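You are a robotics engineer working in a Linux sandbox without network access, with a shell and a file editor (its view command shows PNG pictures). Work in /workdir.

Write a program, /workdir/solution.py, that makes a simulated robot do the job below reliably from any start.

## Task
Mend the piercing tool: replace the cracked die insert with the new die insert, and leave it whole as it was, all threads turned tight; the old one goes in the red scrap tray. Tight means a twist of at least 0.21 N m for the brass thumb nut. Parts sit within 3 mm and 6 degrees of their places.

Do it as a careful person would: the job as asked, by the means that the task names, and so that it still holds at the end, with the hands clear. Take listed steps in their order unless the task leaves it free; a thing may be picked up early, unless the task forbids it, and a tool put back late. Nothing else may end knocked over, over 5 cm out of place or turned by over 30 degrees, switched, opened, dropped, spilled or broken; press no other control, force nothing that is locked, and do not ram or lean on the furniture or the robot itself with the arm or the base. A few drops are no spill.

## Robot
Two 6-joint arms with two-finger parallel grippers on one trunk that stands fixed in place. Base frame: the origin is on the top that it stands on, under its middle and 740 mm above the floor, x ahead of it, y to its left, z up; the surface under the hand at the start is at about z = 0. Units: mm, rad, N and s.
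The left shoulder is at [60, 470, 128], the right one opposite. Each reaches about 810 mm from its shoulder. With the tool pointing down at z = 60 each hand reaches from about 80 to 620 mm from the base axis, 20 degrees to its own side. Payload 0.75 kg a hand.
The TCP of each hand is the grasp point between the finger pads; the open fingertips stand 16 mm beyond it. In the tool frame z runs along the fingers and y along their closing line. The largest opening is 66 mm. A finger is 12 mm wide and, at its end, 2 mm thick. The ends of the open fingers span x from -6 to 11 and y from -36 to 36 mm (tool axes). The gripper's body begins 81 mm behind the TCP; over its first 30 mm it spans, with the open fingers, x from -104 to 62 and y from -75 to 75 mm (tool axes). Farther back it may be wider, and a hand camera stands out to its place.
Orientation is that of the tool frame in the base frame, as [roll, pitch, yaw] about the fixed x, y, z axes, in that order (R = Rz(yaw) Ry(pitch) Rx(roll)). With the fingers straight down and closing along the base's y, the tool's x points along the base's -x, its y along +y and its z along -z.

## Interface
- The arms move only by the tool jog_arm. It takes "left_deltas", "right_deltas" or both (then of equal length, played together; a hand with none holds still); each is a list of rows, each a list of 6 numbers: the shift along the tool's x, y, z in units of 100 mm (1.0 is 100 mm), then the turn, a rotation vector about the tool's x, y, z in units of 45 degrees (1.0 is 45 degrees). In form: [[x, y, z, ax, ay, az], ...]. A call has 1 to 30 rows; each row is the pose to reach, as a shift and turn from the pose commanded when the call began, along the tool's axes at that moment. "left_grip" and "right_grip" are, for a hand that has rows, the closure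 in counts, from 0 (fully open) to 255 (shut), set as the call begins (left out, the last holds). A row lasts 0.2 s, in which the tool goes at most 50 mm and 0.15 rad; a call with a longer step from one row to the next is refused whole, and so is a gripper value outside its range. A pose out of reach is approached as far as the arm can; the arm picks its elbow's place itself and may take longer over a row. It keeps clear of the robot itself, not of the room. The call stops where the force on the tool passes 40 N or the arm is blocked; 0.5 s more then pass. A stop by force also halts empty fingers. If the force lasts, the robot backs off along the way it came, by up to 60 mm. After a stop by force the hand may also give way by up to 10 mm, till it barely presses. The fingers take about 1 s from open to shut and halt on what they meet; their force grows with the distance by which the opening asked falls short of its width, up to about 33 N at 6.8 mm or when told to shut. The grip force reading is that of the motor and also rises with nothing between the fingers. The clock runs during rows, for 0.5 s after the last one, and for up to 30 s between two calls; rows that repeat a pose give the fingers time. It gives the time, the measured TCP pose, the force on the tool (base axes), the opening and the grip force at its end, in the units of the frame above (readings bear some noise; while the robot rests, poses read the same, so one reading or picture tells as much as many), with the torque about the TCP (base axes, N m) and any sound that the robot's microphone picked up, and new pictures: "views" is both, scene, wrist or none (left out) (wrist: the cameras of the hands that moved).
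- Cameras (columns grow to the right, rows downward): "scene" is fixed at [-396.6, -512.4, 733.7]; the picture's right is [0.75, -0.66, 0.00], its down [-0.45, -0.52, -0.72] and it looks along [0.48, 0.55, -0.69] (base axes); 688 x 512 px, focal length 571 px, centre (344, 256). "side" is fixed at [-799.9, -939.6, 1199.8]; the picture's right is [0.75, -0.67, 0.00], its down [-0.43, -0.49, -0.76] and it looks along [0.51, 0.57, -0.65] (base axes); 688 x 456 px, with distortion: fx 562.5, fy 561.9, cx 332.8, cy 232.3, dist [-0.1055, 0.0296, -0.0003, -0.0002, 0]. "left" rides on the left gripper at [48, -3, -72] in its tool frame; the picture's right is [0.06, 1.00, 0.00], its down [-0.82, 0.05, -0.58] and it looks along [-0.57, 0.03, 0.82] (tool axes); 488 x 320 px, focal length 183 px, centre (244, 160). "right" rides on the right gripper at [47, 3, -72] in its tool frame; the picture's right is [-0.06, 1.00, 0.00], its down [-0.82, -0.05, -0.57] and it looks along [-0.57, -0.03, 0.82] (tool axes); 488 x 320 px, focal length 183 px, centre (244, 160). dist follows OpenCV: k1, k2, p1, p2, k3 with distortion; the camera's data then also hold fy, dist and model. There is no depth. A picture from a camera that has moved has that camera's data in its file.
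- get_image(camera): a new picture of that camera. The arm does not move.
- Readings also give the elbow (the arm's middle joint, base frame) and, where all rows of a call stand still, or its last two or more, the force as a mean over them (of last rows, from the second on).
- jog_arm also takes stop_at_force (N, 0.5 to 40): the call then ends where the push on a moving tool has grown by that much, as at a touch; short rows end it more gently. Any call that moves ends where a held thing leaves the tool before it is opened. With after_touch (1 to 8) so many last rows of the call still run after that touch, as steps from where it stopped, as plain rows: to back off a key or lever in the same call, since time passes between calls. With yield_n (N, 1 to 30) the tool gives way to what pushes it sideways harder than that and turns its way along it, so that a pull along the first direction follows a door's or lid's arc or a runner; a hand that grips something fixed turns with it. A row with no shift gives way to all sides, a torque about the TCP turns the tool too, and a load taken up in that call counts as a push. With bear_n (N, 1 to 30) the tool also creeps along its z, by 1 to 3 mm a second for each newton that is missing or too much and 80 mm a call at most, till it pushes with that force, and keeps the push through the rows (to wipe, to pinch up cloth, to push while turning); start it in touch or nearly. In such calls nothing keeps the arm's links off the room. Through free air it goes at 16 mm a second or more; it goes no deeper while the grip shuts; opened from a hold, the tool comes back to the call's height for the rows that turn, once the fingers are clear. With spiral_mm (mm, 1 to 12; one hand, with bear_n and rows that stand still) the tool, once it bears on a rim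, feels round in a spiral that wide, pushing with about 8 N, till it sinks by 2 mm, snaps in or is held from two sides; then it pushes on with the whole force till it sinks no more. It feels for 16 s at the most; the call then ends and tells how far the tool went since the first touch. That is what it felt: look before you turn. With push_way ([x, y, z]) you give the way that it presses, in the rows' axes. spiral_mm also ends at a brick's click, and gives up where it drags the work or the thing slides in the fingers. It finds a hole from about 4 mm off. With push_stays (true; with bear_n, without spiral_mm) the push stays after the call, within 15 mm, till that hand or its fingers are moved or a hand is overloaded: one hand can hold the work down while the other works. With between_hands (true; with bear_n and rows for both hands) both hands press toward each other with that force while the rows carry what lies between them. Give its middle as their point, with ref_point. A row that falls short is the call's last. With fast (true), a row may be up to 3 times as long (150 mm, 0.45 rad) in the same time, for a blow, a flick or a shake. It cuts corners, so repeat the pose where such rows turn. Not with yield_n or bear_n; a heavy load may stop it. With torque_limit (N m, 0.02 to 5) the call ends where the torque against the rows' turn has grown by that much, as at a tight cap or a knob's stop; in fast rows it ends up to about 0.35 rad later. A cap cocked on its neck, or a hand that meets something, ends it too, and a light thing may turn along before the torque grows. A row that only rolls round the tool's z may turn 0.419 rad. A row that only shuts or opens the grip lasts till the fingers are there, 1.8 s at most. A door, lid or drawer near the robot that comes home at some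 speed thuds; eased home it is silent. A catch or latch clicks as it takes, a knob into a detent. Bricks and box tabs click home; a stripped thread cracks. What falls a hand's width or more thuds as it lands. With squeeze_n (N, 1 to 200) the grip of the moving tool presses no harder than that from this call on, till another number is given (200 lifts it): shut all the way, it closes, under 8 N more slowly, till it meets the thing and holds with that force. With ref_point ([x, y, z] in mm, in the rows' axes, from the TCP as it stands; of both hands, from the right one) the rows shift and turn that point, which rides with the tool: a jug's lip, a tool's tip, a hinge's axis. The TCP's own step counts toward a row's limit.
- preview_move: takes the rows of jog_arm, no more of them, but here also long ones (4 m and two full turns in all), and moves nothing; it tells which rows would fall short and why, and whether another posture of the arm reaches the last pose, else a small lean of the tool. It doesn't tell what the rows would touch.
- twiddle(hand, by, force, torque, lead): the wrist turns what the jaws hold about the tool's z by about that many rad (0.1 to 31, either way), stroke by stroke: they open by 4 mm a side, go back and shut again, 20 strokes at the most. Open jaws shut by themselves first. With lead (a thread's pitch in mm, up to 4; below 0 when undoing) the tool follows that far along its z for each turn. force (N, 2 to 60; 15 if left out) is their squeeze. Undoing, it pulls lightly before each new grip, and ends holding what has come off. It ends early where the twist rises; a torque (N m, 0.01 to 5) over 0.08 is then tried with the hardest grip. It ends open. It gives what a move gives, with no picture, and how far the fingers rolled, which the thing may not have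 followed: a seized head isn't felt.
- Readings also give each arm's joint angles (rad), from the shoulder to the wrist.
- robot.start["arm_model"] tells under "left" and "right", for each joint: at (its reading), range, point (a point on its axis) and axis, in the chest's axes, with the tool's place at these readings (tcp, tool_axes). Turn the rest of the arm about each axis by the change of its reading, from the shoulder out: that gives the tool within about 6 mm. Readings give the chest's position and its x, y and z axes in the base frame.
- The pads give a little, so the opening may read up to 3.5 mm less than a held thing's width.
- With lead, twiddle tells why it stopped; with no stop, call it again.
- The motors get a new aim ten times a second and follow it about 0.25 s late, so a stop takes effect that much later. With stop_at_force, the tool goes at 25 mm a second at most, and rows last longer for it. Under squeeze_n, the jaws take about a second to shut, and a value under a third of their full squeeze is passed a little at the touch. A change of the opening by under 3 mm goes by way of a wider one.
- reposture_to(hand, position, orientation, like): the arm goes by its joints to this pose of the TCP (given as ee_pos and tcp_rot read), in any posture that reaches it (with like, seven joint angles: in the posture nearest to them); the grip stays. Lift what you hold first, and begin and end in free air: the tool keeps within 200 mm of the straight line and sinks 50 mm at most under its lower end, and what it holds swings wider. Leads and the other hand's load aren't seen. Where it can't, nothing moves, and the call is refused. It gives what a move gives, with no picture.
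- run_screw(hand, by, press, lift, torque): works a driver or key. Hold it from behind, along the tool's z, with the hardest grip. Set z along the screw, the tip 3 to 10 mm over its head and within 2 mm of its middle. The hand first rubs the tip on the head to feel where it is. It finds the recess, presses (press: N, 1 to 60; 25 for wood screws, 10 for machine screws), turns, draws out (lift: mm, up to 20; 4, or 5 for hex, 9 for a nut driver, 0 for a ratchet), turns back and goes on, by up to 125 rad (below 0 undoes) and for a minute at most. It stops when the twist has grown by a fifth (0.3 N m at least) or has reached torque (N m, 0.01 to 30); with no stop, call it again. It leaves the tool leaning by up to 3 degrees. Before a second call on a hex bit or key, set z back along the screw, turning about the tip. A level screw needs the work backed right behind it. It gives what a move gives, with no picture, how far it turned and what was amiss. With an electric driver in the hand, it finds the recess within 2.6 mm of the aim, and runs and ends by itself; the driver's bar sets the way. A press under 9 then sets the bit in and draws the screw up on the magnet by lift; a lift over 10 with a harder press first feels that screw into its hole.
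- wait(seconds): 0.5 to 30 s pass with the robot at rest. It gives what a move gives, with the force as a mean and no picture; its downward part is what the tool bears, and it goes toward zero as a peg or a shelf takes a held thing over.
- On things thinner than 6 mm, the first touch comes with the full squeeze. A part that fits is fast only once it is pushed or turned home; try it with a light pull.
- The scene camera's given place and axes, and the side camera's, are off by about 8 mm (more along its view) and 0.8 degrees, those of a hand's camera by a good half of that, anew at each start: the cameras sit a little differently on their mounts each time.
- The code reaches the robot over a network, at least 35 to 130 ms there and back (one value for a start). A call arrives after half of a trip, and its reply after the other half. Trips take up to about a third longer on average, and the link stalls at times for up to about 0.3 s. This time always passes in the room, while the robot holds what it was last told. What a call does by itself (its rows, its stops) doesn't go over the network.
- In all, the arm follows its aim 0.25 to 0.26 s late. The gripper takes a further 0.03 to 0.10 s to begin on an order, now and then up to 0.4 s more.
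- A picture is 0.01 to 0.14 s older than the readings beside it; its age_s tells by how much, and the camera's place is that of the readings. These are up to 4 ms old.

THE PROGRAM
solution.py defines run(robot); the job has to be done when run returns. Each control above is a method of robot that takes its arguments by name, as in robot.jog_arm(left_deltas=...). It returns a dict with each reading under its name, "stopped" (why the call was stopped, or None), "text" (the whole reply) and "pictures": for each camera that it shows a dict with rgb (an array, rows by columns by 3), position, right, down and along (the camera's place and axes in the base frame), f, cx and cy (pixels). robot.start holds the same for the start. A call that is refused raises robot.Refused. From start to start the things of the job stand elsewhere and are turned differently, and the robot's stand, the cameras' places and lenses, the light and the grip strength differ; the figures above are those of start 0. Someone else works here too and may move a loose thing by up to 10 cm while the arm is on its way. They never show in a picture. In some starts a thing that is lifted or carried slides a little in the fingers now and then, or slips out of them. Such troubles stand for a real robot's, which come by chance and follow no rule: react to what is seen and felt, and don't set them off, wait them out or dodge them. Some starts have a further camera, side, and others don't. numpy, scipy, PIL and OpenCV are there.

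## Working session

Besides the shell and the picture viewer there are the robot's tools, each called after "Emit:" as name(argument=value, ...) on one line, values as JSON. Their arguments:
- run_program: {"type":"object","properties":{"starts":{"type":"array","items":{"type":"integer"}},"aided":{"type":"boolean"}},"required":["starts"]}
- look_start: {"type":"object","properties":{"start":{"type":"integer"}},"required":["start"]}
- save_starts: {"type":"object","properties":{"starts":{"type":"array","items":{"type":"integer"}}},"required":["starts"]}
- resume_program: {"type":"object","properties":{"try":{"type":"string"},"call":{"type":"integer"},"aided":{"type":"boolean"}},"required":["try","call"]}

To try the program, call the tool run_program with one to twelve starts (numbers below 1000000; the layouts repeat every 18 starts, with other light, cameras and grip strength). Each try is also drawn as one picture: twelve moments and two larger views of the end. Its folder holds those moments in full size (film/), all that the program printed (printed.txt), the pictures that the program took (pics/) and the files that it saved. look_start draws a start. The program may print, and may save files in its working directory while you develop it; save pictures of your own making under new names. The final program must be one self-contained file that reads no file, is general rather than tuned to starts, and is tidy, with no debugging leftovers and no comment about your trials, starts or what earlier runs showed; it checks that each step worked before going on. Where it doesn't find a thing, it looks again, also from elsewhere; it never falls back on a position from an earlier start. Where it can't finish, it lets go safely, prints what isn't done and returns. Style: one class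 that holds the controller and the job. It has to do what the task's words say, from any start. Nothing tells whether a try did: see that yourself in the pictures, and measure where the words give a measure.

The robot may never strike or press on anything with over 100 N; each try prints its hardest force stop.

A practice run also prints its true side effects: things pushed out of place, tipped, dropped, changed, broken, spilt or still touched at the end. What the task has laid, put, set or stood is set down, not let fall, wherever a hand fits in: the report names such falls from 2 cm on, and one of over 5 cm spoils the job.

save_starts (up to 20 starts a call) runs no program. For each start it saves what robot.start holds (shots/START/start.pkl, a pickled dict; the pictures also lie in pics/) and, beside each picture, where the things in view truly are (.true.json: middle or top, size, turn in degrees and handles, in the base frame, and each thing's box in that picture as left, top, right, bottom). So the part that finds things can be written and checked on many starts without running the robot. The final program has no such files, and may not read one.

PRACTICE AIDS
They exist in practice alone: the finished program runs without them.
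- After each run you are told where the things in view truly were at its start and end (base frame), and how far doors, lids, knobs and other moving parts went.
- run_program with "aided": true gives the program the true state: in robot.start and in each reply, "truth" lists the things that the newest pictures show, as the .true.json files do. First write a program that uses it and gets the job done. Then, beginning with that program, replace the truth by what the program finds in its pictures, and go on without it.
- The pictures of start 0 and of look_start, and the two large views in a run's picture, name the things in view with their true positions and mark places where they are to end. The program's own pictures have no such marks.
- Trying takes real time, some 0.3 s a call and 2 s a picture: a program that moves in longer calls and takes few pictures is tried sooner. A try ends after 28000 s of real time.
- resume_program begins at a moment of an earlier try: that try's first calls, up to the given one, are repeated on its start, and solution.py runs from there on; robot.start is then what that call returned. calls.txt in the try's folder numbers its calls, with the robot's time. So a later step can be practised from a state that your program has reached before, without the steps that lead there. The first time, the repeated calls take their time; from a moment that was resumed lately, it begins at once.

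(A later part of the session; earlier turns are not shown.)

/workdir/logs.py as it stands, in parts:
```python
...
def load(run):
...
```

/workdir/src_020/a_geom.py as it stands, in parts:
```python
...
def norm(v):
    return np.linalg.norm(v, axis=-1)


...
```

```bash
cd /workdir; cat rec.py devx.py rep.py core.py logs.py ed.py shotlib.py
```

```text
import pickle as _pk, atexit as _ae
class Rec:
    """development wrapper: logs every call and reply (pictures without pixels)"""
    def __init__(s,robot):
        s._r=robot; s.start=robot.start; s.Refused=robot.Refused; s._f=open('log.pkl','wb'); s.count=0; s._put('start',{},robot.start)
    def _put(s,name,kw,r):
        r=dict(r); r['pictures']={c:{k:v for k,v in p.items() if k!='rgb'} for c,p in r.get('pictures',{}).items()}
        _pk.dump((s.count,name,kw,r),s._f); s._f.flush()
    def __getattr__(s,name):
        def call(**kw):
            s.count+=1
            r=getattr(s._r,name)(**kw); s._put(name,kw,r); s.last=r; return r
        return call
import time as _time, traceback as _tb
np.set_printoptions(precision=1, suppress=True, linewidth=220)
K6=np.array([1,1,1,57.3,57.3,57.3])
_log=open('dev.txt','w')
def say(*a): print(*a,file=_log,flush=True)
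def P4(T): return '(%.1f %.1f %.1f | %.1f)'%(*T[:3,3],yaw_of(T)/DEG)
TN={'punch':'piercing punch','first thumb nut':'brass thumb nut','second thumb nut':'brass thumb nut','scrap tray':'red scrap tray'}
class X(Mender):
    vf=open('views.pkl','wb')
    def loc(s,T): return inv(s.tool.T)@T if s.tool.T is not None else T
    def note(s,r):
        super().note(r)
        ex=[l for l in r['text'].split('\n') if not l.startswith(('left_','right_','chest','t:','truth','left joints','right joints','stops so'))]
        if ex: say('   #',s.robot.count,ex)
        return r
    def follow(s,arm,path,*a,**k):
        super().follow(arm,path,*a,**k); say('    ',s.robot.count,'touch' if k.get('touching') else 'move',arm.name[0],len(path),P4(s.loc(path[-1])),'miss',difference(s.loc(s.tcp(arm)),s.loc(path[-1]))*K6,'Fz %.0f'%s.robot.last[arm.name+'_contact_force'][2],'o',arm.opening)
    def roll(s,arm,angle,*a,**k):
        r=super().roll(arm,angle,*a,**k); say('    ',s.robot.count,'roll %.2f'%angle,P4(s.loc(s.tcp(arm))),'twist %.2f'%arm.twist,'o',arm.opening); return r
    def look(s,arm):
        v=super().look(arm); f=getattr(v,'found',None); s.view=v
        say('    ',s.robot.count,'look',arm.name[0],'%.2f %d'%(f.score,f.support) if f else '',v.miss*K6 if v.located else None)
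        _pk.dump(dict(n=s.robot.count,hand=arm.name,T=v.T,located=v.located,mount=arm.mount,opening=arm.opening,tool=s.tool.T,tcp=s.tcp(arm),
            things={t.name:(s.place_of(t) if (t.T is not None or t.seated and s.tool.T is not None) else None,t.seated) for t in s.things},load=arm.load and arm.load.name),s.vf); s.vf.flush(); return v
    def true(s,t):
        c=[x for x in s.robot.last.get('truth',[]) if x['name']==TN.get(t.name,t.name)]
        if not c: return ''
        x=min(c,key=lambda x:norm(np.array(x['centre'])-s.place_of(t)[:3,3])); return 'TRUE %s yaw %s tilt %s'%(x['centre'],x['yaw'],x['tilt'])
    def measure(s,view,t,*a,**k):
        r=super().measure(view,t,*a,**k); f=view.measured; say('       measure',t.name,r,'%.2f %d'%(f.score,f.support),f.change*K6,P4(t.T),s.true(t)); return r
    def inspect(s,arm,*a,**k):
        v=super().inspect(arm,*a,**k); f=v.held; say('       held %.2f %d'%(f.score,f.support),f.change*K6,'at',arm.load.in_hand[:3,3],s.true(arm.load)); return v
    def gauge_nut(s,arm,nut):
        e=nut.rise; super().gauge_nut(arm,nut); h=nut.rise; f=s.view.measured; say('       nut %.2f -> %.2f  %.2f %d'%(e,h,f.score,f.support),s.true(nut)); return h
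    def spot_leaflet(s,*a):
        super().spot_leaflet(*a); say('   leaflet %.2f'%s.leaflet.merit,s.leaflet.T is not None and P4(s.leaflet.T))
    def sightings(s,view,t,*a,**k):
        r=list(super().sightings(view,t,*a,**k)); say('   sightings',t.name,['%.2f '%o.merit+P4(o.T) for o in r]); return r
def _trace(name):
    def f(s,*a,**k):
        say(s.robot.count,name.upper(),*[x.name if hasattr(x,'name') else x.key if hasattr(x,'key') else P4(s.loc(x)) if name in('travel','set_down') and isinstance(x,np.ndarray) else x if isinstance(x,(int,float,type(None))) else '' for x in a],'cpu %.0f'%_time.process_time())
        try: return getattr(Mender,name)(s,*a,**k)
        except Exception as e:
            if not getattr(e,'told',0): say('!!',s.robot.count,name,repr(e)); e.told=1
            raise
    setattr(X,name,f)
for _n in 'survey locate visit rest travel bring pick put mate set_down let_go screw tighten recover'.split(): _trace(_n)
import re,sys,glob,numpy as np
np.set_printoptions(precision=1,suppress=True,linewidth=200)
for d in sorted(glob.glob(f'/workdir/runs/{int(sys.argv[1]):03d}_*')):
    txt=open(d+'/dev.txt').read(); print('==',d[-12:],'calls',re.findall(r'^(\d+) [A-Z]',txt,re.M)[-1],[l[3:75] for l in txt.split('\n') if l.startswith('!!')])
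    mates=[];slides=[];lifts=[];low=[];downs=[]
    for b in txt.split('BRING ')[1:]:
        nm=b[:3]
        for m in b.split('MATE')[1:]:
            m=re.split('LET_GO|RECOVER',m)[0]; mates.append(nm+str(len(re.findall(r'move.*\n.*touch',m))))
        for n,sc,ch in re.findall(r'(\d+) look.*\n +held (\S+) \d+ \[(.*?)\]',b):
            c=np.array(ch.split(),float)
            if abs(c).max()>1.5 or float(sc)<.7: slides.append('%s@%s %s %s'%(nm,n,sc,c[[0,2,4]]))
        p=b.split('PUT')[0]; z=[float(m.split()[2]) for m in re.findall(r'touch.*miss \[(.*?)\]',p.split('PICK')[-1])]
        if z: lifts.append(min(z))
        for m in b.split('SET_DOWN')[1:]: downs.append(len(re.findall('touch',m.split('LET_GO')[0])))
    low=['%s %s'%(a[:7],s) for a,ok,s in re.findall(r'measure (.*?) (True|False) (\S+)',txt) if float(s)<.7]
    print('  mates',*mates,'| lifts',lifts,'| downs',downs,'| maxFz',max(abs(int(x)) for x in re.findall(r'Fz (\S+)',txt)),'| tight',[re.findall(r'roll 0.03 .* twist (\S+)',t)[-1] for t in txt.split('TIGHTEN')[1:]])
    if slides: print('  held',len(slides),*slides[:7],sep=' | ')
    if low: print('  low',low[:10])
    o=set(re.findall(r'# \d+ .*?((?:out of reach|stopped in row \d+ \(\w+ hand\): (?!the torque)|sound|heard).{0,90})',txt))
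    if o: print('  ',list(o)[:4])
import glob
_src=''.join(open(_f).read() for _f in sorted(glob.glob('/workdir/src/*.py'))); open('/tmp/all.py','w').write(_src); exec(compile(_src,'/tmp/all.py','exec'))
from logs import *
from mont import mont
def canvas(view,k=2,gam=0.7):
    im=(255*(np.clip(view.image,0,255)/255)**gam).astype('u1')[:,:,::-1]
    return cv2.resize(im,None,fx=k,fy=k,interpolation=cv2.INTER_CUBIC)
def dots(im,uv,k=2,col=(0,255,0)):
    for u,v in np.round((np.asarray(uv)+0.5)*k-0.5).astype(int):
        if 0<=u<im.shape[1] and 0<=v<im.shape[0]: im[v,u]=col
def readpose(r,h):
    T=pose(r[h+'_ee_pos']); T[:3,:3]=Rotation.from_euler('xyz',r[h+'_tcp_rot']).as_matrix(); return T
def nominal(h):
    s=1 if h=='right' else -1
    cam=pose([47.4,2.8*s,-71.7]); r=np.array([-.06*s,.998,0]); a=np.array([-.574,-.0345*s,.818])
    cam[:3,:3]=Rotation.from_matrix(np.c_[r,np.cross(a,r),a]).as_matrix(); return cam
def calib(views,h):
    M=[]
    for v in views:
        f=fit(v,finger_shape(66),inv(nominal(h)),np.eye(4),[3,3,6,.005,.005,.005],reaches=(24,16,10,6,4,2,1.5)); M.append(six(inv(nominal(h))@inv(f.T)))
    m=np.median(M,0); return nominal(h)@pose(m[:3],m[3:]),np.array(M)
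def fitdims(build,P,items,keys,its=3,fitf=False):
    """items: Records with view,T,blockers; refines dims P (dict) and the poses"""
    for it in range(its):
        H=np.zeros((len(keys)+1,)*2); g=np.zeros(len(keys)+1); sh=build(P); res=[]
        alts=[build({**P,k:P[k]+1e-4}) for k in keys]
        for o in items:
            f=fit(o.view,sh,o.T,o.T,[30,30,30,.3,.3,.3],o.blockers,reaches=(3,2,1.5)); o.T=f.T; o.score=f.score
            seen=outline(o.view,sh,o.T,o.blockers); dist,idx=cKDTree(sh.edges[:,:3]).query(seen.points); ok=dist<1e-6
            reach=3 if it<its-2 else 1.5
            off,st=find_edges(o.view,seen,reach); w=ok*seen.weight*np.clip((st-2.5)/12,0,1)/(1+(off/(0.35*reach))**2)
            d=lambda pts,T=o.T:((project(o.view,apply(T,pts))-seen.uv)*seen.normal).sum(1)/1e-4*ok
            A=np.array([d(a.edges[idx,:3]) if len(a.edges)==len(sh.edges) else 0*off for a in alts]+[((seen.uv-o.view.centre)*seen.normal).sum(1)/o.view.f*fitf]).T
            B=np.array([d(seen.points,o.T@pose(e[:3],e[3:])) for e in 1e-4*np.eye(6)]).T
            Q=np.linalg.solve(B.T@(w[:,None]*B)+1e-6*np.eye(6),B.T@(w[:,None]*np.c_[A,off])); R=np.c_[A,off]-B@Q
            H+=R[:,:-1].T@(w[:,None]*R[:,:-1]); g+=R[:,:-1].T@(w*R[:,-1]); res.append(np.median(abs(off[w>.3])))
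        H+=np.eye(len(H))*.05; step=np.linalg.solve(H,g)
        for k,s in zip(keys,step): P[k]+=s
        for o in items: o.view.f+=step[-1]
    sd=.4*np.sqrt(np.diag(np.linalg.inv(H)))
    print(' '.join(f'{k}={P[k]:.2f}({s:.2f})' for k,s in zip(keys,sd)),'f',round(items[0].view.f,2),'res',np.median(res).round(3),'scores',np.percentile([o.score for o in items],[0,10,50,100]))
    return P
def views(run,only=None):
    """hand views of a run made with devx: list of (view, call number, truth)"""
    L={e[0]:e for e in load(run)}; out=[]
    with open(rundir(run)+'/views.pkl','rb') as f:
        while True:
            try: d=pickle.load(f)
            except EOFError: break
            if only is not None and d['n'] not in only: continue
            v=make_view(pic(run,L[d['n']],d['hand'])); mask_fingers(v,d['mount'],d['opening']); v.__dict__.update(d); v.truth=L[v.n][3].get('truth'); out.append(v)
    return out
def crop(v,P,half,k=6,shape=None,T=None):
    u=project(v,np.asarray(P,float)); im=canvas(v,k)
    if shape is not None: dots(im,outline(v,shape,T).uv,k); dots(im,outline(v,shape,T).uv+1/k,k)
    im=np.pad(im,((half*k,)*2,(half*k,)*2,(0,0))); x,y=np.clip(np.round(u),0,v.size-1).astype(int)*k
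    return im[y:y+2*half*k,x:x+2*half*k]
def moved(sh,x,z): return placed(sh,flat(x,0,z))
import pickle,cv2,glob,os,re,numpy as np
np.set_printoptions(precision=2,suppress=True,linewidth=220)
def rundir(run):
    run=str(run)
    if os.path.isdir(run): return run
    a,_,b=run.partition(':')
    return glob.glob(f'/workdir/runs/{int(a):03d}_'+(f'start{b}' if b else '*'))[0]
def load(run):
    run=rundir(run); L=[]
    with open(run+'/log.pkl','rb') as f:
        while True:
            try: L.append(pickle.load(f))
            except (EOFError,pickle.UnpicklingError): break
    for cam in ('left','right','scene','side'):
        files=sorted(glob.glob(f'{run}/pics/*_{cam}.png'),key=lambda f:[int(x) for x in re.findall(r'\d+',os.path.basename(f))])
        E=[e for e in L if cam in e[3]['pictures']]
        if len(E)!=len(files): print('picture count differs',cam,len(E),len(files)); files=files[len(files)-len(E):] if len(files)>len(E) else [None]*(len(E)-len(files))+files
        for e,f in zip(E,files): e[3]['pictures'][cam]['file']=f
    return L
def pic(run,entry,cam):
    p=dict(entry[3]['pictures'][cam]); p['rgb']=cv2.imread(p['file'])[:,:,::-1].copy(); return p
def sub(f,*pairs):
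    f=__import__('glob').glob('/workdir/src/'+f+'_*.py')[0] if len(f)==1 else '/workdir/'+f
    s=open(f).read()
    for a,b in zip(pairs[::2],pairs[1::2]):
        assert s.count(a)==1,(s.count(a),a); s=s.replace(a,b)
    open(f,'w').write(s)
def defn(f,name,new):
    """replace a whole function or method"""
    import re,glob
    f=glob.glob('/workdir/src/'+f+'_*.py')[0]; s=open(f).read()
    m=re.search(r'^( *)def '+name+r'\(.*\n(?:(?:\1 .*)?\n)*',s,re.M); assert m,name
    tail=m[0][len(m[0].rstrip('\n')):]
    open(f,'w').write(s[:m.start()]+(new.strip('\n')+tail if new else '')+s[m.end():])
from core import *
import json
NAMES={'tool':'stripper plate','new':'new die insert','tray':'red scrap tray','leaflet':'leaflet'}
def truth(n):
    T={}
    for m in (n%18,n%18+18):
      for c in('scene','side','left','right'):
        for t in json.load(open(f'/workdir/shots/{m}/pics/000_{c}.true.json'))['things']: T[t['name']]=t
    out={k:flat(*T[v]['centre'][:2],0,T[v]['yaw']*DEG) for k,v in NAMES.items() if v in T}
    out['holder']=out['tool']@flat(200,70); return out
def start(n): return pickle.load(open(f'/workdir/shots/{n}/start.pkl','rb'))
```

```bash
cd /workdir; nproc; ls runs | tail -20; d=runs/020_start44; awk '/BRING stripper plate piercing/,/BRING first thumb nut piercing/' $d/dev.txt | awk '/MATE/,/LET_GO/' | cut -c1-170 | head -120
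```

```text
2
016_start0
016_start16
016_start17
017_start0
018_start0
019_start36
019_start37
019_start40
019_start45
019_start49
019_start52
020_start38
020_start39
020_start41
020_start42
020_start43
020_start44
020_start46
020_start51
020_start70
348 MATE left piercing tool  cpu 57
     349 move l 4 (-0.3 0.0 104.1 | 0.1) miss [ 0.3 -0.2 -0.2  0.  -0.  -0.1] Fz -9 o 35.9
     350 look l 1.00 103 [-0.1 -0.3  0.3 -0.1  0.   0.3]
       held 0.98 184 [-0. -0.  0.  0. -0.  0.] at [ 0.3  0.  18.1] TRUE [130.0, 0.0, 92.0] yaw -90.0 tilt 0
     351 move l 2 (-0.3 0.0 98.1 | 0.1) miss [ 0.  -0.1  0.4 -0.1  0.2 -0.1] Fz -8 o 35.9
     352 look l 1.00 101 [-0.2 -0.5  0.2  0.  -0.1  0.3]
       held 0.98 183 [ 0.1  0.  -0.   0.   0.  -0. ] at [ 0.4  0.  18. ] TRUE [130.0, 0.0, 87.0] yaw -90.0 tilt 0
     353 move l 2 (-0.3 0.0 95.5 | 0.1) miss [ 0.5 -0.3 -0.2 -0.  -0.2 -0. ] Fz -9 o 35.9
     354 move l 1 (-0.3 0.0 94.5 | 0.1) miss [ 0.7 -0.3  0.5  0.  -0.3 -0. ] Fz -9 o 35.9
     355 move l 1 (-0.3 0.0 93.8 | 0.1) miss [-0.8 -0.2  1.2 -0.1  0.2 -0. ] Fz -3 o 35.9
     356 move l 2 (-0.3 0.0 93.2 | 0.1) miss [-0.3 -0.3  0.4 -0.1  0.1 -0. ] Fz -8 o 35.9
     357 touch l 5 (-0.3 -0.2 87.0 | 0.0) miss [-1.5 -0.1  3.8 -0.   0.4 -0. ] Fz 14 o 35.9
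     358 touch l 17 (-0.3 -0.2 87.0 | 0.0) miss [-2.   0.6  4.  -0.1  0.6 -0.1] Fz -0 o 35.9
     359 look l 1.00 100 [ 0.  -0.4 -0.1  0.  -0.1  0.3]
       held 0.99 184 [-0.   0.   0.1  0.   0.8 -0.1] at [ 0.5  0.  18.1] TRUE [130.0, -2.0, 79.0] yaw -90.0 tilt 0
     360 touch l 2 (-2.3 0.4 95.2 | -0.1) miss [-0.8 -0.2 -0.2  0.2  0.1  0. ] Fz -11 o 35.9
     361 move l 4 (-0.2 0.1 104.1 | 0.0) miss [-1.2 -0.7 -2.8 -0.  -0.1 -0.1] Fz -4 o 35.9
     362 look l 1.00 100 [-0.2 -0.4  0.   0.1 -0.1  0.3]
       held 0.99 185 [-0.  -0.  -0.   0.   0.1 -0. ] at [ 0.5  0.  18.1] TRUE [131.0, -1.0, 89.0] yaw -90.0 tilt 0
     363 move l 2 (-0.2 0.1 98.1 | 0.0) miss [ 0.2 -0.9 -0.3 -0.2 -0.  -0. ] Fz -7 o 35.9
     364 look l 1.00 100 [ 0.2 -0.4  0.   0.1 -0.1  0.3]
       held 0.99 185 [-0.  0.  0. -0.  0. -0.] at [ 0.4  0.  18.1] TRUE [131.0, 0.0, 86.0] yaw -90.0 tilt 0
     365 move l 2 (-0.1 0.1 95.6 | 0.0) miss [0.  0.  0.4 0.  0.1 0. ] Fz -10 o 35.9
     366 touch l 6 (-0.1 0.1 87.1 | 0.0) miss [ 0.2 -0.2  1.5 -0.1  0.3 -0. ] Fz 2 o 35.9
     367 look l 1.00 99 [-0.1 -0.5 -0.   0.1 -0.   0.2]
       held 0.99 185 [ 0.1 -0.  -0.  -0.  -0.   0. ] at [ 0.5  0.  18.1] TRUE [130.0, 0.0, 77.0] yaw -90.0 tilt 1
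     368 touch l 5 (-0.1 0.1 82.1 | 0.0) miss [ 0.7  0.1  1.9  0.   0.  -0. ] Fz 2 o 35.9
     369 touch l 17 (-0.1 0.1 82.1 | 0.0) miss [ 0.4  0.  -0.2  0.  -0.1 -0. ] Fz -7 o 35.9
     370 touch l 3 (-0.1 0.1 77.1 | 0.0) miss [ 0.1  0.   1.9 -0.1 -0.  -0. ] Fz 1 o 35.9
     371 touch l 17 (-0.1 0.1 77.1 | 0.0) miss [ 0.3  0.3  0.8  0.  -0.2 -0. ] Fz -7 o 35.9
     372 touch l 4 (-0.1 0.1 72.1 | 0.0) miss [ 1.   0.1  4.7  0.  -0.1 -0.1] Fz 10 o 35.9
     373 touch l 17 (-0.1 0.1 72.1 | 0.0) miss [-0.2  0.   2.8 -0.1  0.2 -0. ] Fz -2 o 35.9
     374 touch l 9 (-0.3 0.1 95.5 | 0.0) miss [-1.1 -0.   0.2  0.1  0.1 -0. ] Fz -12 o 35.9
     375 move l 3 (1.0 0.1 104.1 | 0.0) miss [-0.6 -0.1  0.8 -0.1  0.2  0. ] Fz -7 o 35.9
     376 look l 1.00 101 [-0.2  0.1  0.4  0.2 -0.   0.2]
       held 0.99 183 [-0.1 -0.   0.2  0.   2.5 -0.1] at [ 0.8  0.  18.5] TRUE [130.0, 1.0, 93.0] yaw -90.0 tilt 3
     377 move l 3 (1.5 0.1 98.5 | -0.1) miss [ 0.2 -0.4 -1.3 -0.1 -0.4  0. ] Fz -7 o 35.9
     378 look l 1.00 101 [-0.3 -0.4 -0.1  0.1  0.   0.3]
       held 0.99 182 [ 0.  -0.  -0.2 -0.   0.2  0. ] at [ 0.9  0.  18.3] TRUE [130.0, 1.0, 85.0] yaw -90.0 tilt 1
     379 move l 1 (1.5 0.1 95.8 | -0.1) miss [ 0.   0.4 -0.5  0.1 -0.   0.1] Fz -8 o 35.9
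     380 move l 1 (1.5 0.1 94.8 | -0.1) miss [ 0.  -0.7  0.9 -0.1  0.   0. ] Fz -10 o 35.9
     381 move l 2 (1.5 0.1 94.1 | -0.1) miss [ 0.9 -0.1 -0.7  0.  -0.1  0. ] Fz -8 o 35.9
     382 move l 1 (1.5 0.1 93.5 | -0.1) miss [ 0.4  0.4  0.4 -0.1  0.1  0. ] Fz -5 o 35.9
     383 touch l 5 (1.4 0.4 87.3 | -0.1) miss [ 0.1 -0.1  1.8  0.1  0.  -0. ] Fz 0 o 35.9
     384 touch l 17 (1.4 0.4 87.3 | -0.1) miss [ 0.3 -0.1  1.1 -0.1  0.1 -0.1] Fz -6 o 35.9
     385 look l 1.00 99 [ 0.1 -0.6 -0.   0.   0.1  0.2]
       held 0.99 183 [-0.1  0.   0.  -0.   0.  -0. ] at [ 0.8  0.  18.3] TRUE [130.0, 1.0, 76.0] yaw -90.0 tilt 0
     386 touch l 4 (1.4 0.4 82.3 | -0.1) miss [ 0.2  0.1  3.1 -0.   0.4 -0.1] Fz 1 o 35.9
     387 touch l 17 (1.4 0.4 82.3 | -0.1) miss [-0.2 -0.6  0.3 -0.2 -0.1 -0.2] Fz -8 o 35.9
     388 touch l 4 (1.4 0.4 77.3 | -0.1) miss [-0.2  0.2  2.4 -0.   0.2 -0.2] Fz 2 o 35.9
     389 touch l 17 (1.4 0.4 77.3 | -0.1) miss [ 0.  -0.5  0.2 -0.3  0.3 -0.2] Fz -8 o 35.9
     390 touch l 4 (1.4 0.4 72.3 | -0.1) miss [-0.4 -0.1  4.3 -0.   0.4  0.1] Fz 2 o 35.9
     391 touch l 17 (1.4 0.4 72.3 | -0.1) miss [-1.   0.1  2.4 -0.1  0.  -0. ] Fz -5 o 35.9
     392 touch l 9 (0.5 0.5 95.4 | -0.1) miss [-1.5 -0.3  1.1 -0.   0.1 -0.1] Fz -11 o 35.9
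     393 move l 3 (0.4 1.3 104.3 | -0.1) miss [-1.1 -0.7  0.4 -0.1  0.   0. ] Fz -4 o 35.9
     394 look l 1.00 100 [-0.4 -0.3 -0.1  0.  -0.1  0.2]
       held 0.99 179 [-0.1  0.   0.2 -0.   2.5 -0. ] at [ 1.1  0.  18.7] TRUE [129.0, -1.0, 92.0] yaw -90.0 tilt 3
     395 move l 2 (0.9 1.3 98.7 | -0.1) miss [-0.2  0.8 -0.8 -0.1  0.   0.2] Fz -7 o 35.9
     396 look l 1.00 97 [-0.  -0.2  0.2  0.1 -0.   0.1]
       held 0.99 178 [-0.  -0.  -0.2 -0.   0.2  0. ] at [ 1.1  0.  18.5] TRUE [128.0, 0.0, 86.0] yaw -90.0 tilt 0
     397 move l 2 (1.0 1.3 96.0 | -0.1) miss [ 0.9 -0.  -0.3  0.1 -0.2 -0.5] Fz -10 o 35.9
     398 move l 1 (1.0 1.3 95.0 | -0.1) miss [ 0.1 -0.5  1.1 -0.2  0.1  0.2] Fz -7 o 35.9
     399 move l 2 (1.0 1.3 94.3 | -0.1) miss [ 0.5  0.5  1.   0.1 -0.   0.1] Fz -9 o 35.9
     400 move l 2 (1.0 1.3 93.7 | -0.1) miss [ 0.7 -0.3  2.4  0.  -0.1  0.1] Fz -8 o 35.9
     401 move l 2 (1.0 1.3 93.3 | -0.1) miss [-1.   1.   1.6  0.1  0.4 -0.1] Fz -5 o 35.9
     402 touch l 5 (0.8 2.4 87.5 | -0.3) miss [-1.2 -0.5  3.9 -0.1  0.4  0. ] Fz 8 o 35.9
     403 touch l 17 (0.8 2.4 87.5 | -0.3) miss [-0.1 -1.3  3.5 -0.2  0.7  0.1] Fz -6 o 35.9
     404 look l 1.00 98 [-0.2 -0.3  0.2 -0.   0.1  0.2]
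       held 0.99 175 [-0.   0.   0.  -0.   1.2  0. ] at [ 1.3  0.1 18.6] TRUE [129.0, -1.0, 79.0] yaw -90.0 tilt 0
     405 touch l 2 (0.7 1.3 95.7 | -0.2) miss [-0.7  0.7  1.9 -0.   0.4 -0.1] Fz -14 o 35.9
     406 move l 3 (-0.0 0.1 104.6 | -0.1) miss [ 0.3  0.4  0.7  0.1  0.1 -0.1] Fz -5 o 35.9
     407 look l 1.00 97 [ 0.1 -0.5  0.1 -0.  -0.1  0.2]
       held 0.99 176 [-0.  -0.  -0.  -0.   0.1 -0. ] at [ 1.3  0.  18.6] TRUE [130.0, -1.0, 93.0] yaw -90.0 tilt 0
     408 move l 3 (0.0 0.1 98.6 | -0.1) miss [-0.9 -0.2  4.1 -0.1  0.3 -0. ] Fz -8 o 35.9
     409 look l 1.00 97 [-0.1 -0.2  0.   0.1 -0.   0.1]
       held 1.00 177 [ 0.  0.  0. -0. -0. -0.] at [ 1.3  0.1 18.6] TRUE [130.0, -2.0, 90.0] yaw -90.0 tilt 0
     410 move l 5 (0.0 0.1 96.1 | -0.1) miss [ 1.4  0.3  0.7  0.1  0.1 -0.1] Fz -10 o 35.9
     411 move l 2 (0.0 0.1 95.1 | -0.1) miss [-1.6  0.1  1.5  0.1  0.3 -0.2] Fz -5 o 35.9
     412 move l 2 (0.0 0.1 94.4 | -0.1) miss [-0.3  0.   0.8  0.1  0.2  0.2] Fz -7 o 35.9
     413 touch l 5 (0.0 0.1 87.6 | 0.1) miss [ 0.7 -0.5  3.1 -0.2  0.1  0. ] Fz 10 o 35.9
     414 touch l 17 (0.0 0.1 87.6 | 0.1) miss [ 0.7 -1.1 -1.6 -0.1 -0.1 -0.1] Fz -6 o 35.9
     415 look l 1.00 96 [-0.5 -0.2  0.1  0.  -0.   0.2]
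       held 1.00 176 [ 0.   0.  -0.  -0.   0.4  0. ] at [ 1.4  0.1 18.6] TRUE [131.0, -1.0, 74.0] yaw -90.0 tilt 0
     416 touch l 3 (0.0 0.1 82.6 | 0.1) miss [ 0.6 -0.2 -0.6 -0.1 -0.2  0. ] Fz 3 o 35.9
     417 touch l 3 (0.0 0.1 77.6 | 0.1) miss [ 1.1 -0.4  0.1 -0.1 -0.2  0. ] Fz 2 o 35.9
     418 touch l 4 (0.0 0.1 72.6 | 0.1) miss [ 1.1 -0.4  4.7 -0.   0.1  0. ] Fz 14 o 35.9
     419 touch l 17 (0.0 0.1 72.6 | 0.1) miss [ 1.2 -0.2  4.8 -0.2  0.7  0. ] Fz -7 o 35.9
     420 touch l 8 (1.2 -0.1 96.1 | 0.1) miss [-0.7  0.2 -0.3  0.   0.3 -0.1] Fz -12 o 35.9
     421 move l 3 (1.3 -1.1 104.6 | -0.1) miss [ 1.6 -0.5 -1.5 -0.  -0.  -0. ] Fz -9 o 35.9
     422 look l 1.00 97 [-0.1 -0.5 -0.   0.2 -0.   0.2]
       held 1.00 175 [-0.  -0.   0.  -0.   0.5  0. ] at [ 1.5  0.1 18.6] TRUE [132.0, 2.0, 91.0] yaw -90.0 tilt 1
     423 move l 2 (1.4 -1.2 98.7 | -0.1) miss [-0.2 -0.1  2.4 -0.  -0.1  0.1] Fz -8 o 35.9
     424 look l 1.00 97 [-0.  -0.9  0.3 -0.1  0.2  0.2]
       held 1.00 175 [ 0. -0. -0. -0.  0.  0.] at [ 1.5  0.1 18.6] TRUE [131.0, -1.0, 89.0] yaw -90.0 tilt 0
     425 move l 4 (1.4 -1.2 96.1 | -0.1) miss [-1.3 -0.3  1.8 -0.1  0.4  0.1] Fz -10 o 35.9
     426 move l 2 (1.4 -1.2 95.1 | -0.1) miss [-0.8 -0.1  0.4 -0.2  0.1  0.1] Fz -4 o 35.9
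     427 move l 1 (1.4 -1.2 94.4 | -0.1) miss [-1.2  0.9  1.3  0.1  0.2  0.1] Fz -8 o 35.9
     428 move l 2 (1.4 -1.2 93.8 | -0.1) miss [ 0.  -0.2  0.9 -0.2  0.  -0.2] Fz -7 o 35.9
     429 touch l 5 (1.4 -1.4 87.6 | -0.3) miss [-0.8  0.4  3.4  0.   0.5  0.1] Fz 11 o 35.9
     430 touch l 17 (1.4 -1.4 87.6 | -0.3) miss [-0.7  0.9 -1.6  0.3  0.1 -0.2] Fz -6 o 35.9
     431 look l 1.00 94 [-0.   0.1  0.1  0.  -0.1  0.1]
       held 0.99 174 [ 0.  -0.  -0.  -0.   0.5 -0. ] at [ 1.6  0.1 18.6] TRUE [130.0, -1.0, 74.0] yaw -90.0 tilt 0
     432 touch l 3 (1.4 -1.4 82.6 | -0.3) miss [-0.3  0.5 -0.5  0.1  0.2 -0.2] Fz 2 o 35.9
     433 touch l 3 (1.4 -1.4 77.6 | -0.3) miss [-0.1  0.6  0.3  0.1  0.3 -0.2] Fz 2 o 35.9
     434 touch l 4 (1.4 -1.4 72.6 | -0.3) miss [-0.1  0.6  2.5 -0.   0.5 -0.1] Fz 6 o 35.9
     435 touch l 17 (1.4 -1.4 72.6 | -0.3) miss [-0.   0.5 -2.2  0.2 -0.1  0.1] Fz -8 o 35.9
     436 touch l 2 (1.4 -1.4 67.6 | -0.3) miss [-0.   0.6  0.3 -0.   0.2  0. ] Fz 2 o 35.9
     437 touch l 4 (1.4 -1.4 62.6 | -0.3) miss [0.1 0.7 3.  0.  0.4 0. ] Fz 6 o 35.9
437 LET_GO left cpu 60
```

```bash
cd /workdir; python3 rep.py 20 | cut -c1-260; for s in 51; do d=runs/020_start$s; awk '/BRING stripper plate piercing/,/BRING first thumb nut piercing/' $d/dev.txt | awk '/MATE/,/LET_GO/' | grep touch | cut -c1-120 | head -40; done; ls runs/020_start44
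```

```text
== /020_start38 calls 664 ["251 travel InterruptedError('the second thumb nut slipped out of the fin"]
  mates pun1 new1 str2 fir1 sec1 pun1 | lifts [-1.5, 0.7, 1.5, -0.0, 0.1, -1.6] | downs [2, 2, 2, 1] | maxFz 21 | tight ['0.43', '0.43']
  held | 5 | fir@141 0.99 [-1.   1.9  0.4] | new@332 0.96 [0.1 1.7 1.7] | str@378 0.91 [-0.2  0.2  4.5] | fir@407 0.90 [ 1.2 -2.4 -0.3] | pun@648 0.91 [ 0.6 -1.7  0.6]
   ["stopped in row 16 (left hand): the held thing left the tool; the commanded pose is now the measured one']"]
== /020_start39 calls 631 ['358 pick InterruptedError("the first thumb nut isn\'t where it was")']
  mates pun1 new1 str1 fir1 sec1 pun1 | lifts [-0.2, -1.0, -1.5, -2.2, -1.4, -1.8] | downs [2, 2, 1, 2, 1] | maxFz 29 | tight ['0.53', '0.45']
  held | 3 | new@323 0.95 [-0.1  1.9  1.8] | str@340 0.72 [-0.3  2.1 -1. ] | str@342 0.98 [0.2 2.3 2.7]
  low ['first t 0.15']
== /020_start41 calls 611 []
  mates pun1 new1 str1 fir1 sec1 pun1 | lifts [-1.0, -1.5, 0.7, -2.1, -3.4, -3.1] | downs [2, 2, 2, 1] | maxFz 25 | tight ['0.43', '0.42']
  held | 1 | str@339 0.99 [0.1 3.2 0.9]
== /020_start42 calls 650 []
  mates pun1 new1 str2 fir1 sec1 pun1 | lifts [-1.4, -2.0, -0.9, -3.3, -0.5, -2.8] | downs [2, 2, 2, 2] | maxFz 27 | tight ['0.48', '0.41']
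  held | 4 | fir@141 1.00 [-0.9  2.2  0. ] | str@357 0.98 [-0.1  0.2  2.8] | fir@385 0.93 [ 2.1 -4.1 -0.5] | pun@631 0.91 [ 0.8 -2.3  0.7]
== /020_start43 calls 622 []
  mates pun1 new1 str1 fir1 sec1 pun1 | lifts [-0.9, -0.7, -1.0, -1.0, 0.1, -2.0] | downs [2, 2, 1, 1] | maxFz 22 | tight ['0.43', '0.44']
  held | 3 | new@305 0.96 [-0.2  2.5  1.7] | str@338 0.98 [-0.   2.2  1. ] | sec@486 0.98 [-1.8  0.1 -0.1]
== /020_start44 calls 729 []
  mates pun1 new1 str6 fir2 sec1 pun1 | lifts [0.7, -1.4, -3.0, -4.5, -2.9, -1.3] | downs [2, 2, 2, 1] | maxFz 18 | tight ['0.48', '0.40']
  held | 2 | str@376 0.99 [-0.1  0.2  2.5] | str@394 0.99 [-0.1  0.2  2.5]
  low ['new die 0.20', 'new die 0.18']
== /020_start46 calls 679 ["330 pick InterruptedError('the stripper plate slipped out of the fingers"]
  mates pun1 new1 str1 fir2 sec3 pun1 | lifts [-0.1, -1.2, -0.1, -3.7, -1.2, -2.2] | downs [2, 2, 2, 2, 2] | maxFz 25 | tight ['0.46', '0.42']
  held | 4 | fir@133 0.87 [-1.1  1.8  0.1] | new@309 0.84 [0.  1.6 1.5] | str@350 0.99 [1.8 4.7 1.1] | sec@530 0.97 [ 0.2 -2.4 -0.3]
   ["stopped in row 12 (left hand): the held thing left the tool; the commanded pose is now the measured one']"]
== /020_start51 calls 656 ['389 pick InterruptedError("the first thumb nut isn\'t where it was")']
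  mates pun1 new1 str3 fir1 sec1 pun1 | lifts [-2.1, -2.6, -2.1, -5.0, 1.1, -2.6] | downs [2, 2, 2, 1] | maxFz 18 | tight ['0.41', '0.45']
  held | 2 | fir@408 0.92 [ 1.8 -3.5 -0.3] | pun@639 0.92 [ 0.1 -1.6  0.4]
  low ['first t 0.17']
== /020_start70 calls 610 []
  mates pun1 new1 str1 fir1 sec1 pun1 | lifts [0.8, 1.3, -0.0, -2.5, -1.5, -1.0] | downs [2, 2, 2, 2] | maxFz 17 | tight ['0.40', '0.41']
  held | 3 | sec@236 0.92 [-0.5  1.8  0.2] | fir@355 0.94 [ 2.4 -4.6  5. ] | sec@484 0.94 [-2.5  0.2  0. ]
     350 touch l 6 (-0.5 0.2 87.4 | 0.3) miss [-0.6 -0.1  0.6 -0.1  0.1 -0. ] Fz 3 o 35.8
     352 touch l 4 (-0.5 0.2 82.4 | 0.3) miss [-0.5 -0.  -0.6  0.1  0.   0.2] Fz 2 o 35.8
     353 touch l 3 (-0.5 0.2 77.4 | 0.3) miss [-0.4 -0.1  0.1  0.1  0.1  0.1] Fz 11 o 35.8
     354 touch l 4 (-0.5 0.2 72.4 | 0.3) miss [-0.4 -0.1  5.1  0.1  0.2  0.1] Fz 14 o 35.8
     355 touch l 17 (-0.5 0.2 72.4 | 0.3) miss [-0.4 -0.   5.3 -0.   0.5  0.1] Fz 1 o 35.8
     356 touch l 8 (-0.9 0.2 96.0 | 0.3) miss [-0.2 -0.6 -2.4 -0.1 -0.3  0. ] Fz -15 o 35.8
     363 touch l 6 (-0.4 -0.3 87.5 | -0.0) miss [ 0.1  0.3  2.9 -0.   0.2 -0.1] Fz 3 o 35.8
     364 touch l 17 (-0.4 -0.3 87.5 | -0.0) miss [-0.4 -0.9  1.7 -0.  -0.   0. ] Fz -5 o 35.8
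     366 touch l 5 (-0.4 -0.3 82.5 | -0.0) miss [-0.3  0.   1.8  0.   0.2 -0.1] Fz 2 o 35.8
     367 touch l 5 (-0.4 -0.3 77.5 | -0.0) miss [-0.3 -0.1  2.4  0.   0.2 -0.1] Fz 4 o 35.8
     368 touch l 17 (-0.4 -0.3 77.5 | -0.0) miss [-0.4  0.   0.6 -0.2 -0.1  0.1] Fz -6 o 35.8
     369 touch l 4 (-0.4 -0.3 72.5 | -0.0) miss [-0.4  0.1  5.1 -0.   0.1 -0. ] Fz 16 o 35.8
     370 touch l 17 (-0.4 -0.3 72.5 | -0.0) miss [-0.3  0.   5.3  0.1  0.7 -0. ] Fz -5 o 35.8
     371 touch l 8 (-0.7 -0.3 96.0 | -0.0) miss [-0.5 -0.4  0.  -0.1 -0.1  0.2] Fz -15 o 35.8
     377 touch l 6 (1.1 -0.2 87.6 | -0.2) miss [-0.2  0.5  1.1  0.   0.1 -0.1] Fz 2 o 35.8
     379 touch l 4 (1.1 -0.2 82.6 | -0.2) miss [-0.   0.6  1.2  0.1  0.1  0.1] Fz 1 o 35.8
     380 touch l 4 (1.1 -0.2 77.6 | -0.2) miss [-0.7  0.1  0.7  0.1 -0.1  0. ] Fz 1 o 35.8
     381 touch l 4 (1.1 -0.2 72.6 | -0.2) miss [-0.5  0.   0.9  0.   0.1 -0.1] Fz 2 o 35.8
     382 touch l 4 (1.1 -0.2 67.6 | -0.2) miss [-0.6  0.   0.8  0.1  0.1 -0.1] Fz 2 o 35.8
     383 touch l 4 (1.1 -0.2 62.6 | -0.2) miss [-0.6  0.   3.   0.1  0.3  0.1] Fz 10 o 35.8
calls.txt
dev.txt
film
film.png
log.pkl
pics
printed.txt
solution.py
views.pkl
```

```bash
cd /workdir; cat > t32.py <<'E'
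from logs import *
import sys
for d in sorted(glob.glob('/workdir/runs/020_*')):
    L=load(d); last=None; out=[]
    for n,name,kw,r in L:
        for t in r.get('truth',[]):
            if t['name']=='red scrap tray':
                c=(tuple(t['centre']),t['yaw'])
                if c!=last: out.append((n,c))
                last=c
    print(d[-7:],out)
E
python3 t32.py; grep -n -B12 -A6 '^!!' runs/020_start38/dev.txt | cut -c1-170 | head -40;  grep -n -B8 -A3 '^!!' runs/020_start46/dev.txt | cut -c1-170 | head -40; grep -n -B8 -A3 '^!!' runs/019_start37/dev.txt | cut -c1-170 | head -14
```

```text
start38 [(0, ((180.0, 210.0, 15.0), -90.0))]
start39 [(0, ((130.0, 260.0, 15.0), -90.0)), (282, ((130.0, 259.0, 15.0), -90.0)), (283, ((131.0, 259.0, 15.0), -90.0))]
start41 [(0, ((180.0, 210.0, 15.0), -90.0))]
start42 [(0, ((130.0, 260.0, 15.0), -90.0)), (296, ((130.0, 259.0, 15.0), -90.0)), (298, ((128.0, 259.0, 15.0), -90.0)), (299, ((127.0, 260.0, 15.0), -90.0))]
start43 [(0, ((130.0, 260.0, 15.0), -90.0)), (290, ((130.0, 259.0, 15.0), -90.0))]
start44 [(0, ((130.0, 260.0, 15.0), -90.0))]
start46 [(0, ((180.0, 210.0, 15.0), -90.0)), (293, ((180.0, 209.0, 15.0), -90.0))]
start51 [(0, ((120.0, -210.0, 15.0), 90.0))]
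start70 [(0, ((370.0, -260.0, 15.0), 90.0))]
285-     243 look l 0.84 404 [ 0.1 -0.2  0.7  0.3  0.4  0.1]
286-       measure second thumb nut True 0.88 85 [ 0.1 -0.1  0.3  0.  -0.  -0. ] (180.2 7.9 67.5 | 91.1) TRUE [180.0, 5.0, 74.0] yaw -158.0 tilt 0
287-     244 move l 5 (55.7 -0.7 90.1 | -0.0) miss [ 0.5  0.6  1.7 -0.1  0.1 -0. ] Fz -4 o 41.9
288-     245 move l 2 (55.7 -0.7 86.1 | -0.0) miss [-0.2 -0.6 -1.3  0.  -0.1  0. ] Fz -2 o 41.9
289-     246 move l 1 (55.7 -0.7 86.1 | -0.0) miss [-0.2  0.6 -0.9  0.1  0.   0. ] Fz -1 o 41.9
290-     248 touch l 6 (55.4 -0.5 94.4 | 0.0) miss [-0.8  0.   1.5 -0.1  0.2 -0. ] Fz -8 o 27.0
291-     249 move l 3 (55.4 -0.5 114.4 | 0.0) miss [-0.3  0.2  2.  -0.1  0.3 -0.1] Fz -6 o 27.0
292-     250 look l 0.81 330 [ 0.2 -0.5  0.6  0.   0.1  0.1]
293-       held 0.97 67 [-0.2  0.1 -0.1  0.  -0.1 -0. ] at [ 0.1  0.1 17.8] TRUE [180.0, 5.0, 106.0] yaw -157.0 tilt 0
294-250 PUT left None False cpu 46
295-250 TRAVEL left (74.9 -90.1 59.8 | 90.0) cpu 47
296-   # 251 ['stopped in row 16 (left hand): the held thing left the tool; the commanded pose is now the measured one']
297:!! 251 travel InterruptedError('the second thumb nut slipped out of the fingers')
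298-251 RECOVER cpu 47
299-     253 move l 3 (69.2 -64.5 125.1 | 65.1) miss [-0.2  0.1 -3.5  0.  -0.2 -0.2] Fz -1 o 14.0
300-253 BRING second thumb nut None cpu 47
301-253 LOCATE second thumb nut cpu 47
302-   sightings second thumb nut ['0.96 (223.4 89.4 0.0 | -0.0)', '0.67 (576.7 98.1 -0.0 | -0.0)']
303-   sightings second thumb nut []
406-     324 look l 0.90 292 [-1.7  1.6  1.3  0.5 -0.7 -0.2]
407-       measure stripper plate True 0.96 218 [ 0.3  0.1  0.2 -0.  -0.2  0. ] (87.0 102.0 0.3 | 91.1) TRUE [92.0, 100.0, 6.0] yaw -90.0 tilt 0
408-     325 move l 4 (151.3 89.7 40.5 | -0.1) miss [-1.4  1.3 -0.2  0.  -0.1 -0.3] Fz -2 o 49.8
409-     326 look l 0.87 180 [-0.8  1.5  0.1  0.3 -0.7 -0. ]
410-       measure stripper plate True 0.91 205 [-0.   0.   0.  -0.  -0.2 -0.1] (87.0 101.9 0.4 | 91.0) TRUE [92.0, 100.0, 6.0] yaw -90.0 tilt 0
411-     327 move l 4 (151.3 89.7 22.5 | -0.1) miss [-0.9  1.1  0.3 -0.1  0.1  0. ] Fz 0 o 49.8
412-     328 move l 2 (151.3 89.7 18.5 | -0.1) miss [-0.1 -0.1 -1.   0.1 -0.1  0.1] Fz -0 o 49.8
413-   # 330 ['stopped in row 12 (left hand): the held thing left the tool; the commanded pose is now the measured one']
414:!! 330 pick InterruptedError('the stripper plate slipped out of the fingers')
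415-330 RECOVER cpu 51
416-     332 move l 7 (149.8 89.3 104.9 | 0.1) miss [ 2.5  0.  -6.3  0.1 -1.3 -0. ] Fz 0 o 14.0
417-332 BRING stripper plate piercing tool cpu 51
218-     188 move l 4 (-54.6 0.1 107.6 | 30.0) miss [ 0.5  0.4 -0.7  0.1 -0.2 -0. ] Fz -5 o 41.8
219-     189 look l 0.91 236 [-0.1  0.3 -0.3 -0.3 -0.1 -0.3]
220-       measure first thumb nut True 0.83 80 [-0.1  0.1 -0.3  0.   0.  -0. ] (119.5 -2.9 66.9 | 90.8) TRUE [120.0, -5.0, 74.0] yaw 73.0 tilt 0
221-     190 move l 4 (-54.7 0.3 89.4 | 30.0) miss [-0.2  0.3 -1.9  0.1 -0.4 -0.1] Fz -4 o 41.8
222-     191 move l 1 (-54.7 0.3 85.4 | 30.0) miss [-0.4  0.5  0.3  0.1  0.2  0.1] Fz -2 o 41.8
223-     193 touch l 5 (-54.9 -0.3 93.6 | 30.1) miss [ 0.3  0.3 -7.4 -0.1 -0.1  0.1] Fz -24 o 29.0
224-     194 touch l 17 (-54.9 -0.3 93.6 | 30.1) miss [ 0.3  0.3 -7.3  0.3 -0.4  0.3] Fz -5 o 29.0
225-   # 195 ['stopped in row 9 (left hand): the held thing left the tool; the commanded pose is now the measured one']
226:!! 195 pick InterruptedError('the first thumb nut slipped out of the fingers')
227-195 RECOVER cpu 36
228-     197 move l 2 (-55.4 1.6 125.0 | 30.1) miss [-0.1 -0.2 -1.7 -0.1 -0.3  0. ] Fz 1 o 14.1
229-197 BRING first thumb nut None cpu 36
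--
334-   sightings first thumb nut []
```

```bash
cd /workdir
cat > t32.py <<'E'
from logs import *
import sys
for d in sorted(glob.glob('/workdir/runs/019_*')+glob.glob('/workdir/runs/020_*')):
    L=load(d); known=[]; out=[]
    txt=open(d+'/dev.txt').read(); steps=[(int(a),b) for a,b in re.findall(r'^(\d+) ((?:BRING|SCREW|PUT|PICK|VISIT).{0,32})',txt,re.M)]
    seen={}
    for n,name,kw,r in L:
        for t in r.get('truth',[]):
            c=np.array(t['centre'])
            if c[2]>16 : continue
            near=min(np.linalg.norm(c-r[h+'_ee_pos']) for h in('left','right'))
            k=[o for o in known if o[0]==t['name'] and np.linalg.norm(o[1]-c)<12]
            if k: k[0][2]=n
            else:
                if near>40 and any(o[0]==t['name'] for o in known):
                    o=min([o for o in known if o[0]==t['name']],key=lambda o:np.linalg.norm(o[1]-c))
                    out.append('%s %s(last seen %d) -> %s yaw %s at %d %s'%(t['name'][:9],o[1][:2],o[2],c[:2],t['yaw'],n,[s[1] for s in steps if s[0]<n][-2:]))
                known.append([t['name'],c,n])
    print(d[-11:],*out,sep='\n    ')
E
python3 t32.py 2>&1 | grep -v differs
```

```text
Traceback (most recent call last):
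  File "/workdir/t32.py", line 9, in <module>
    c=np.array(t['centre'])
               ~^^^^^^^^^^
KeyError: 'centre'
```

```bash
cd /workdir; sed -i "s/            c=np.array(t\['centre'\])/            if 'centre' not in t: continue\n            c=np.array(t['centre'])/" t32.py; python3 t32.py 2>&1 | grep -v differs | cut -c1-200; python3 - <<'E'
from logs import *
L=load('20:38')
for t in L[0][3]['truth']: print(t)
E
```

```text
Traceback (most recent call last):
  File "/workdir/t32.py", line 12, in <module>
    near=min(np.linalg.norm(c-r[h+'_ee_pos']) for h in('left','right'))
  File "/workdir/t32.py", line 12, in <genexpr>
    near=min(np.linalg.norm(c-r[h+'_ee_pos']) for h in('left','right'))
                              ~^^^^^^^^^^^^^
KeyError: 'left_ee_pos'
{'name': 'new die insert', 'centre': [96.0, -181.0, 9.0], 'size': [56.0, 36.0, 18.0], 'yaw': 156.0, 'tilt': 0, 'foot_top_z': [0.0, 18.0]}
{'name': 'stripper plate', 'centre': [180.0, -50.0, 53.0], 'size': [140.0, 36.0, 12.0], 'yaw': -90.0, 'tilt': 0, 'foot_top_z': [47.0, 59.0]}
{'name': 'piercing punch', 'centre': [180.0, -50.0, 68.0], 'size': [22.0, 25.0, 49.0], 'yaw': -90.0, 'tilt': 0, 'foot_top_z': [44.0, 93.0]}
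{'name': 'spacer bush', 'centre': [180.0, 5.0, 36.0], 'size': [22.0, 22.0, 22.0], 'yaw': -90.0, 'tilt': 0, 'foot_top_z': [25.0, 47.0]}
{'name': 'spacer bush', 'centre': [180.0, -105.0, 36.0], 'size': [22.0, 22.0, 22.0], 'yaw': -90.0, 'tilt': 0, 'foot_top_z': [25.0, 47.0]}
{'name': 'brass thumb nut', 'centre': [180.0, 5.0, 67.0], 'size': [30.0, 30.0, 16.0], 'yaw': -90.0, 'tilt': 0, 'foot_top_z': [59.0, 75.0]}
{'name': 'brass thumb nut', 'centre': [180.0, -105.0, 67.0], 'size': [30.0, 30.0, 16.0], 'yaw': -90.0, 'tilt': 0, 'foot_top_z': [59.0, 75.0]}
{'name': 'cracked die insert', 'centre': [180.0, -50.0, 34.0], 'size': [56.0, 36.0, 18.0], 'yaw': -90.0, 'tilt': 0, 'foot_top_z': [25.0, 43.0]}
{'name': 'scrap tray', 'top': [180.0, 210.0, 4.0], 'size': [144.0, 104.0], 'yaw': -90.0}
{'name': 'leaflet', 'centre': [436.0, -137.0, 133.0], 'size': [420.0, 193.0, 265.0], 'yaw': -106.0, 'tilt': 0, 'foot_top_z': [0.0, 265.0]}
{'name': 'red scrap tray', 'centre': [180.0, 210.0, 15.0], 'size': [150.0, 110.0, 30.0], 'yaw': -90.0, 'tilt': 0, 'foot_top_z': [0.0, 30.0]}
```

```bash
cd /workdir; cat > t32.py <<'E'
from logs import *
for d in sorted(glob.glob('/workdir/runs/019_*')+glob.glob('/workdir/runs/020_*')):
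    L=load(d); known=[]; out=[]
    txt=open(d+'/dev.txt').read(); steps=[(int(a),b) for a,b in re.findall(r'^(\d+) ((?:BRING|SCREW|PUT|PICK|VISIT).{0,22})',txt,re.M)]
    for n,name,kw,r in L:
        if 'left_ee_pos' in r: rr=r
        for t in r.get('truth',[]):
            if 'centre' not in t: continue
            c=np.array(t['centre'])
            if c[2]>16 : continue
            near=min(np.linalg.norm(c-rr[h+'_ee_pos']) for h in('left','right'))
            k=[o for o in known if o[0]==t['name'] and np.linalg.norm(o[1]-c)<12]
            st=[s[1] for s in steps if s[0]<n][-2:]
            if k: k[0][2]=n
            else:
                if near>40 and any(o[0]==t['name'] for o in known) and not st[-1].startswith('PUT'):
                    o=min([o for o in known if o[0]==t['name']],key=lambda o:np.linalg.norm(o[1]-c))
                    out.append('%s %s(last seen %d) -> %s yaw %s at %d %s'%(t['name'][:9],o[1][:2],o[2],c[:2],t['yaw'],n,st))
                known.append([t['name'],c,n])
    print(d[-11:],*out,sep='\n    ')
E
python3 t32.py 2>&1 | grep -v differs | cut -c1-200
```

```text
019_start36
019_start37
019_start40
    stripper  [264. -75.](last seen 423) -> [234.  -9.] yaw -89.0 at 424 ['BRING stripper plate pierci', "PICK stripper plate ('righ"]
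019_start45
    brass thu [ 269. -149.](last seen 332) -> [257. -73.] yaw -55.0 at 333 ['BRING first thumb nut pierc', "PICK first thumb nut ('rig"]
019_start49
    brass thu [283.  50.](last seen 533) -> [283.  -3.] yaw -68.0 at 534 ['BRING second thumb nut pier', "PICK second thumb nut ('le"]
019_start52
    stripper  [503. 151.](last seen 333) -> [521. 221.] yaw 92.0 at 334 ['BRING stripper plate pierci', "PICK stripper plate ('left"]
020_start38
020_start39
    brass thu [  85. -148.](last seen 356) -> [  20. -223.] yaw -71.0 at 357 ['BRING first thumb nut pierc', "PICK first thumb nut ('rig"]
020_start41
020_start42
020_start43
020_start44
    new die i [ 128. -231.](last seen 15) -> [ 126. -165.] yaw 67.0 at 16 ['VISIT punch holder  cpu 29', 'VISIT new die insert  cpu 3']
020_start46
020_start51
    brass thu [211. 124.](last seen 387) -> [205.  59.] yaw 94.0 at 388 ['BRING first thumb nut pierc', "PICK first thumb nut ('lef"]
020_start70
```

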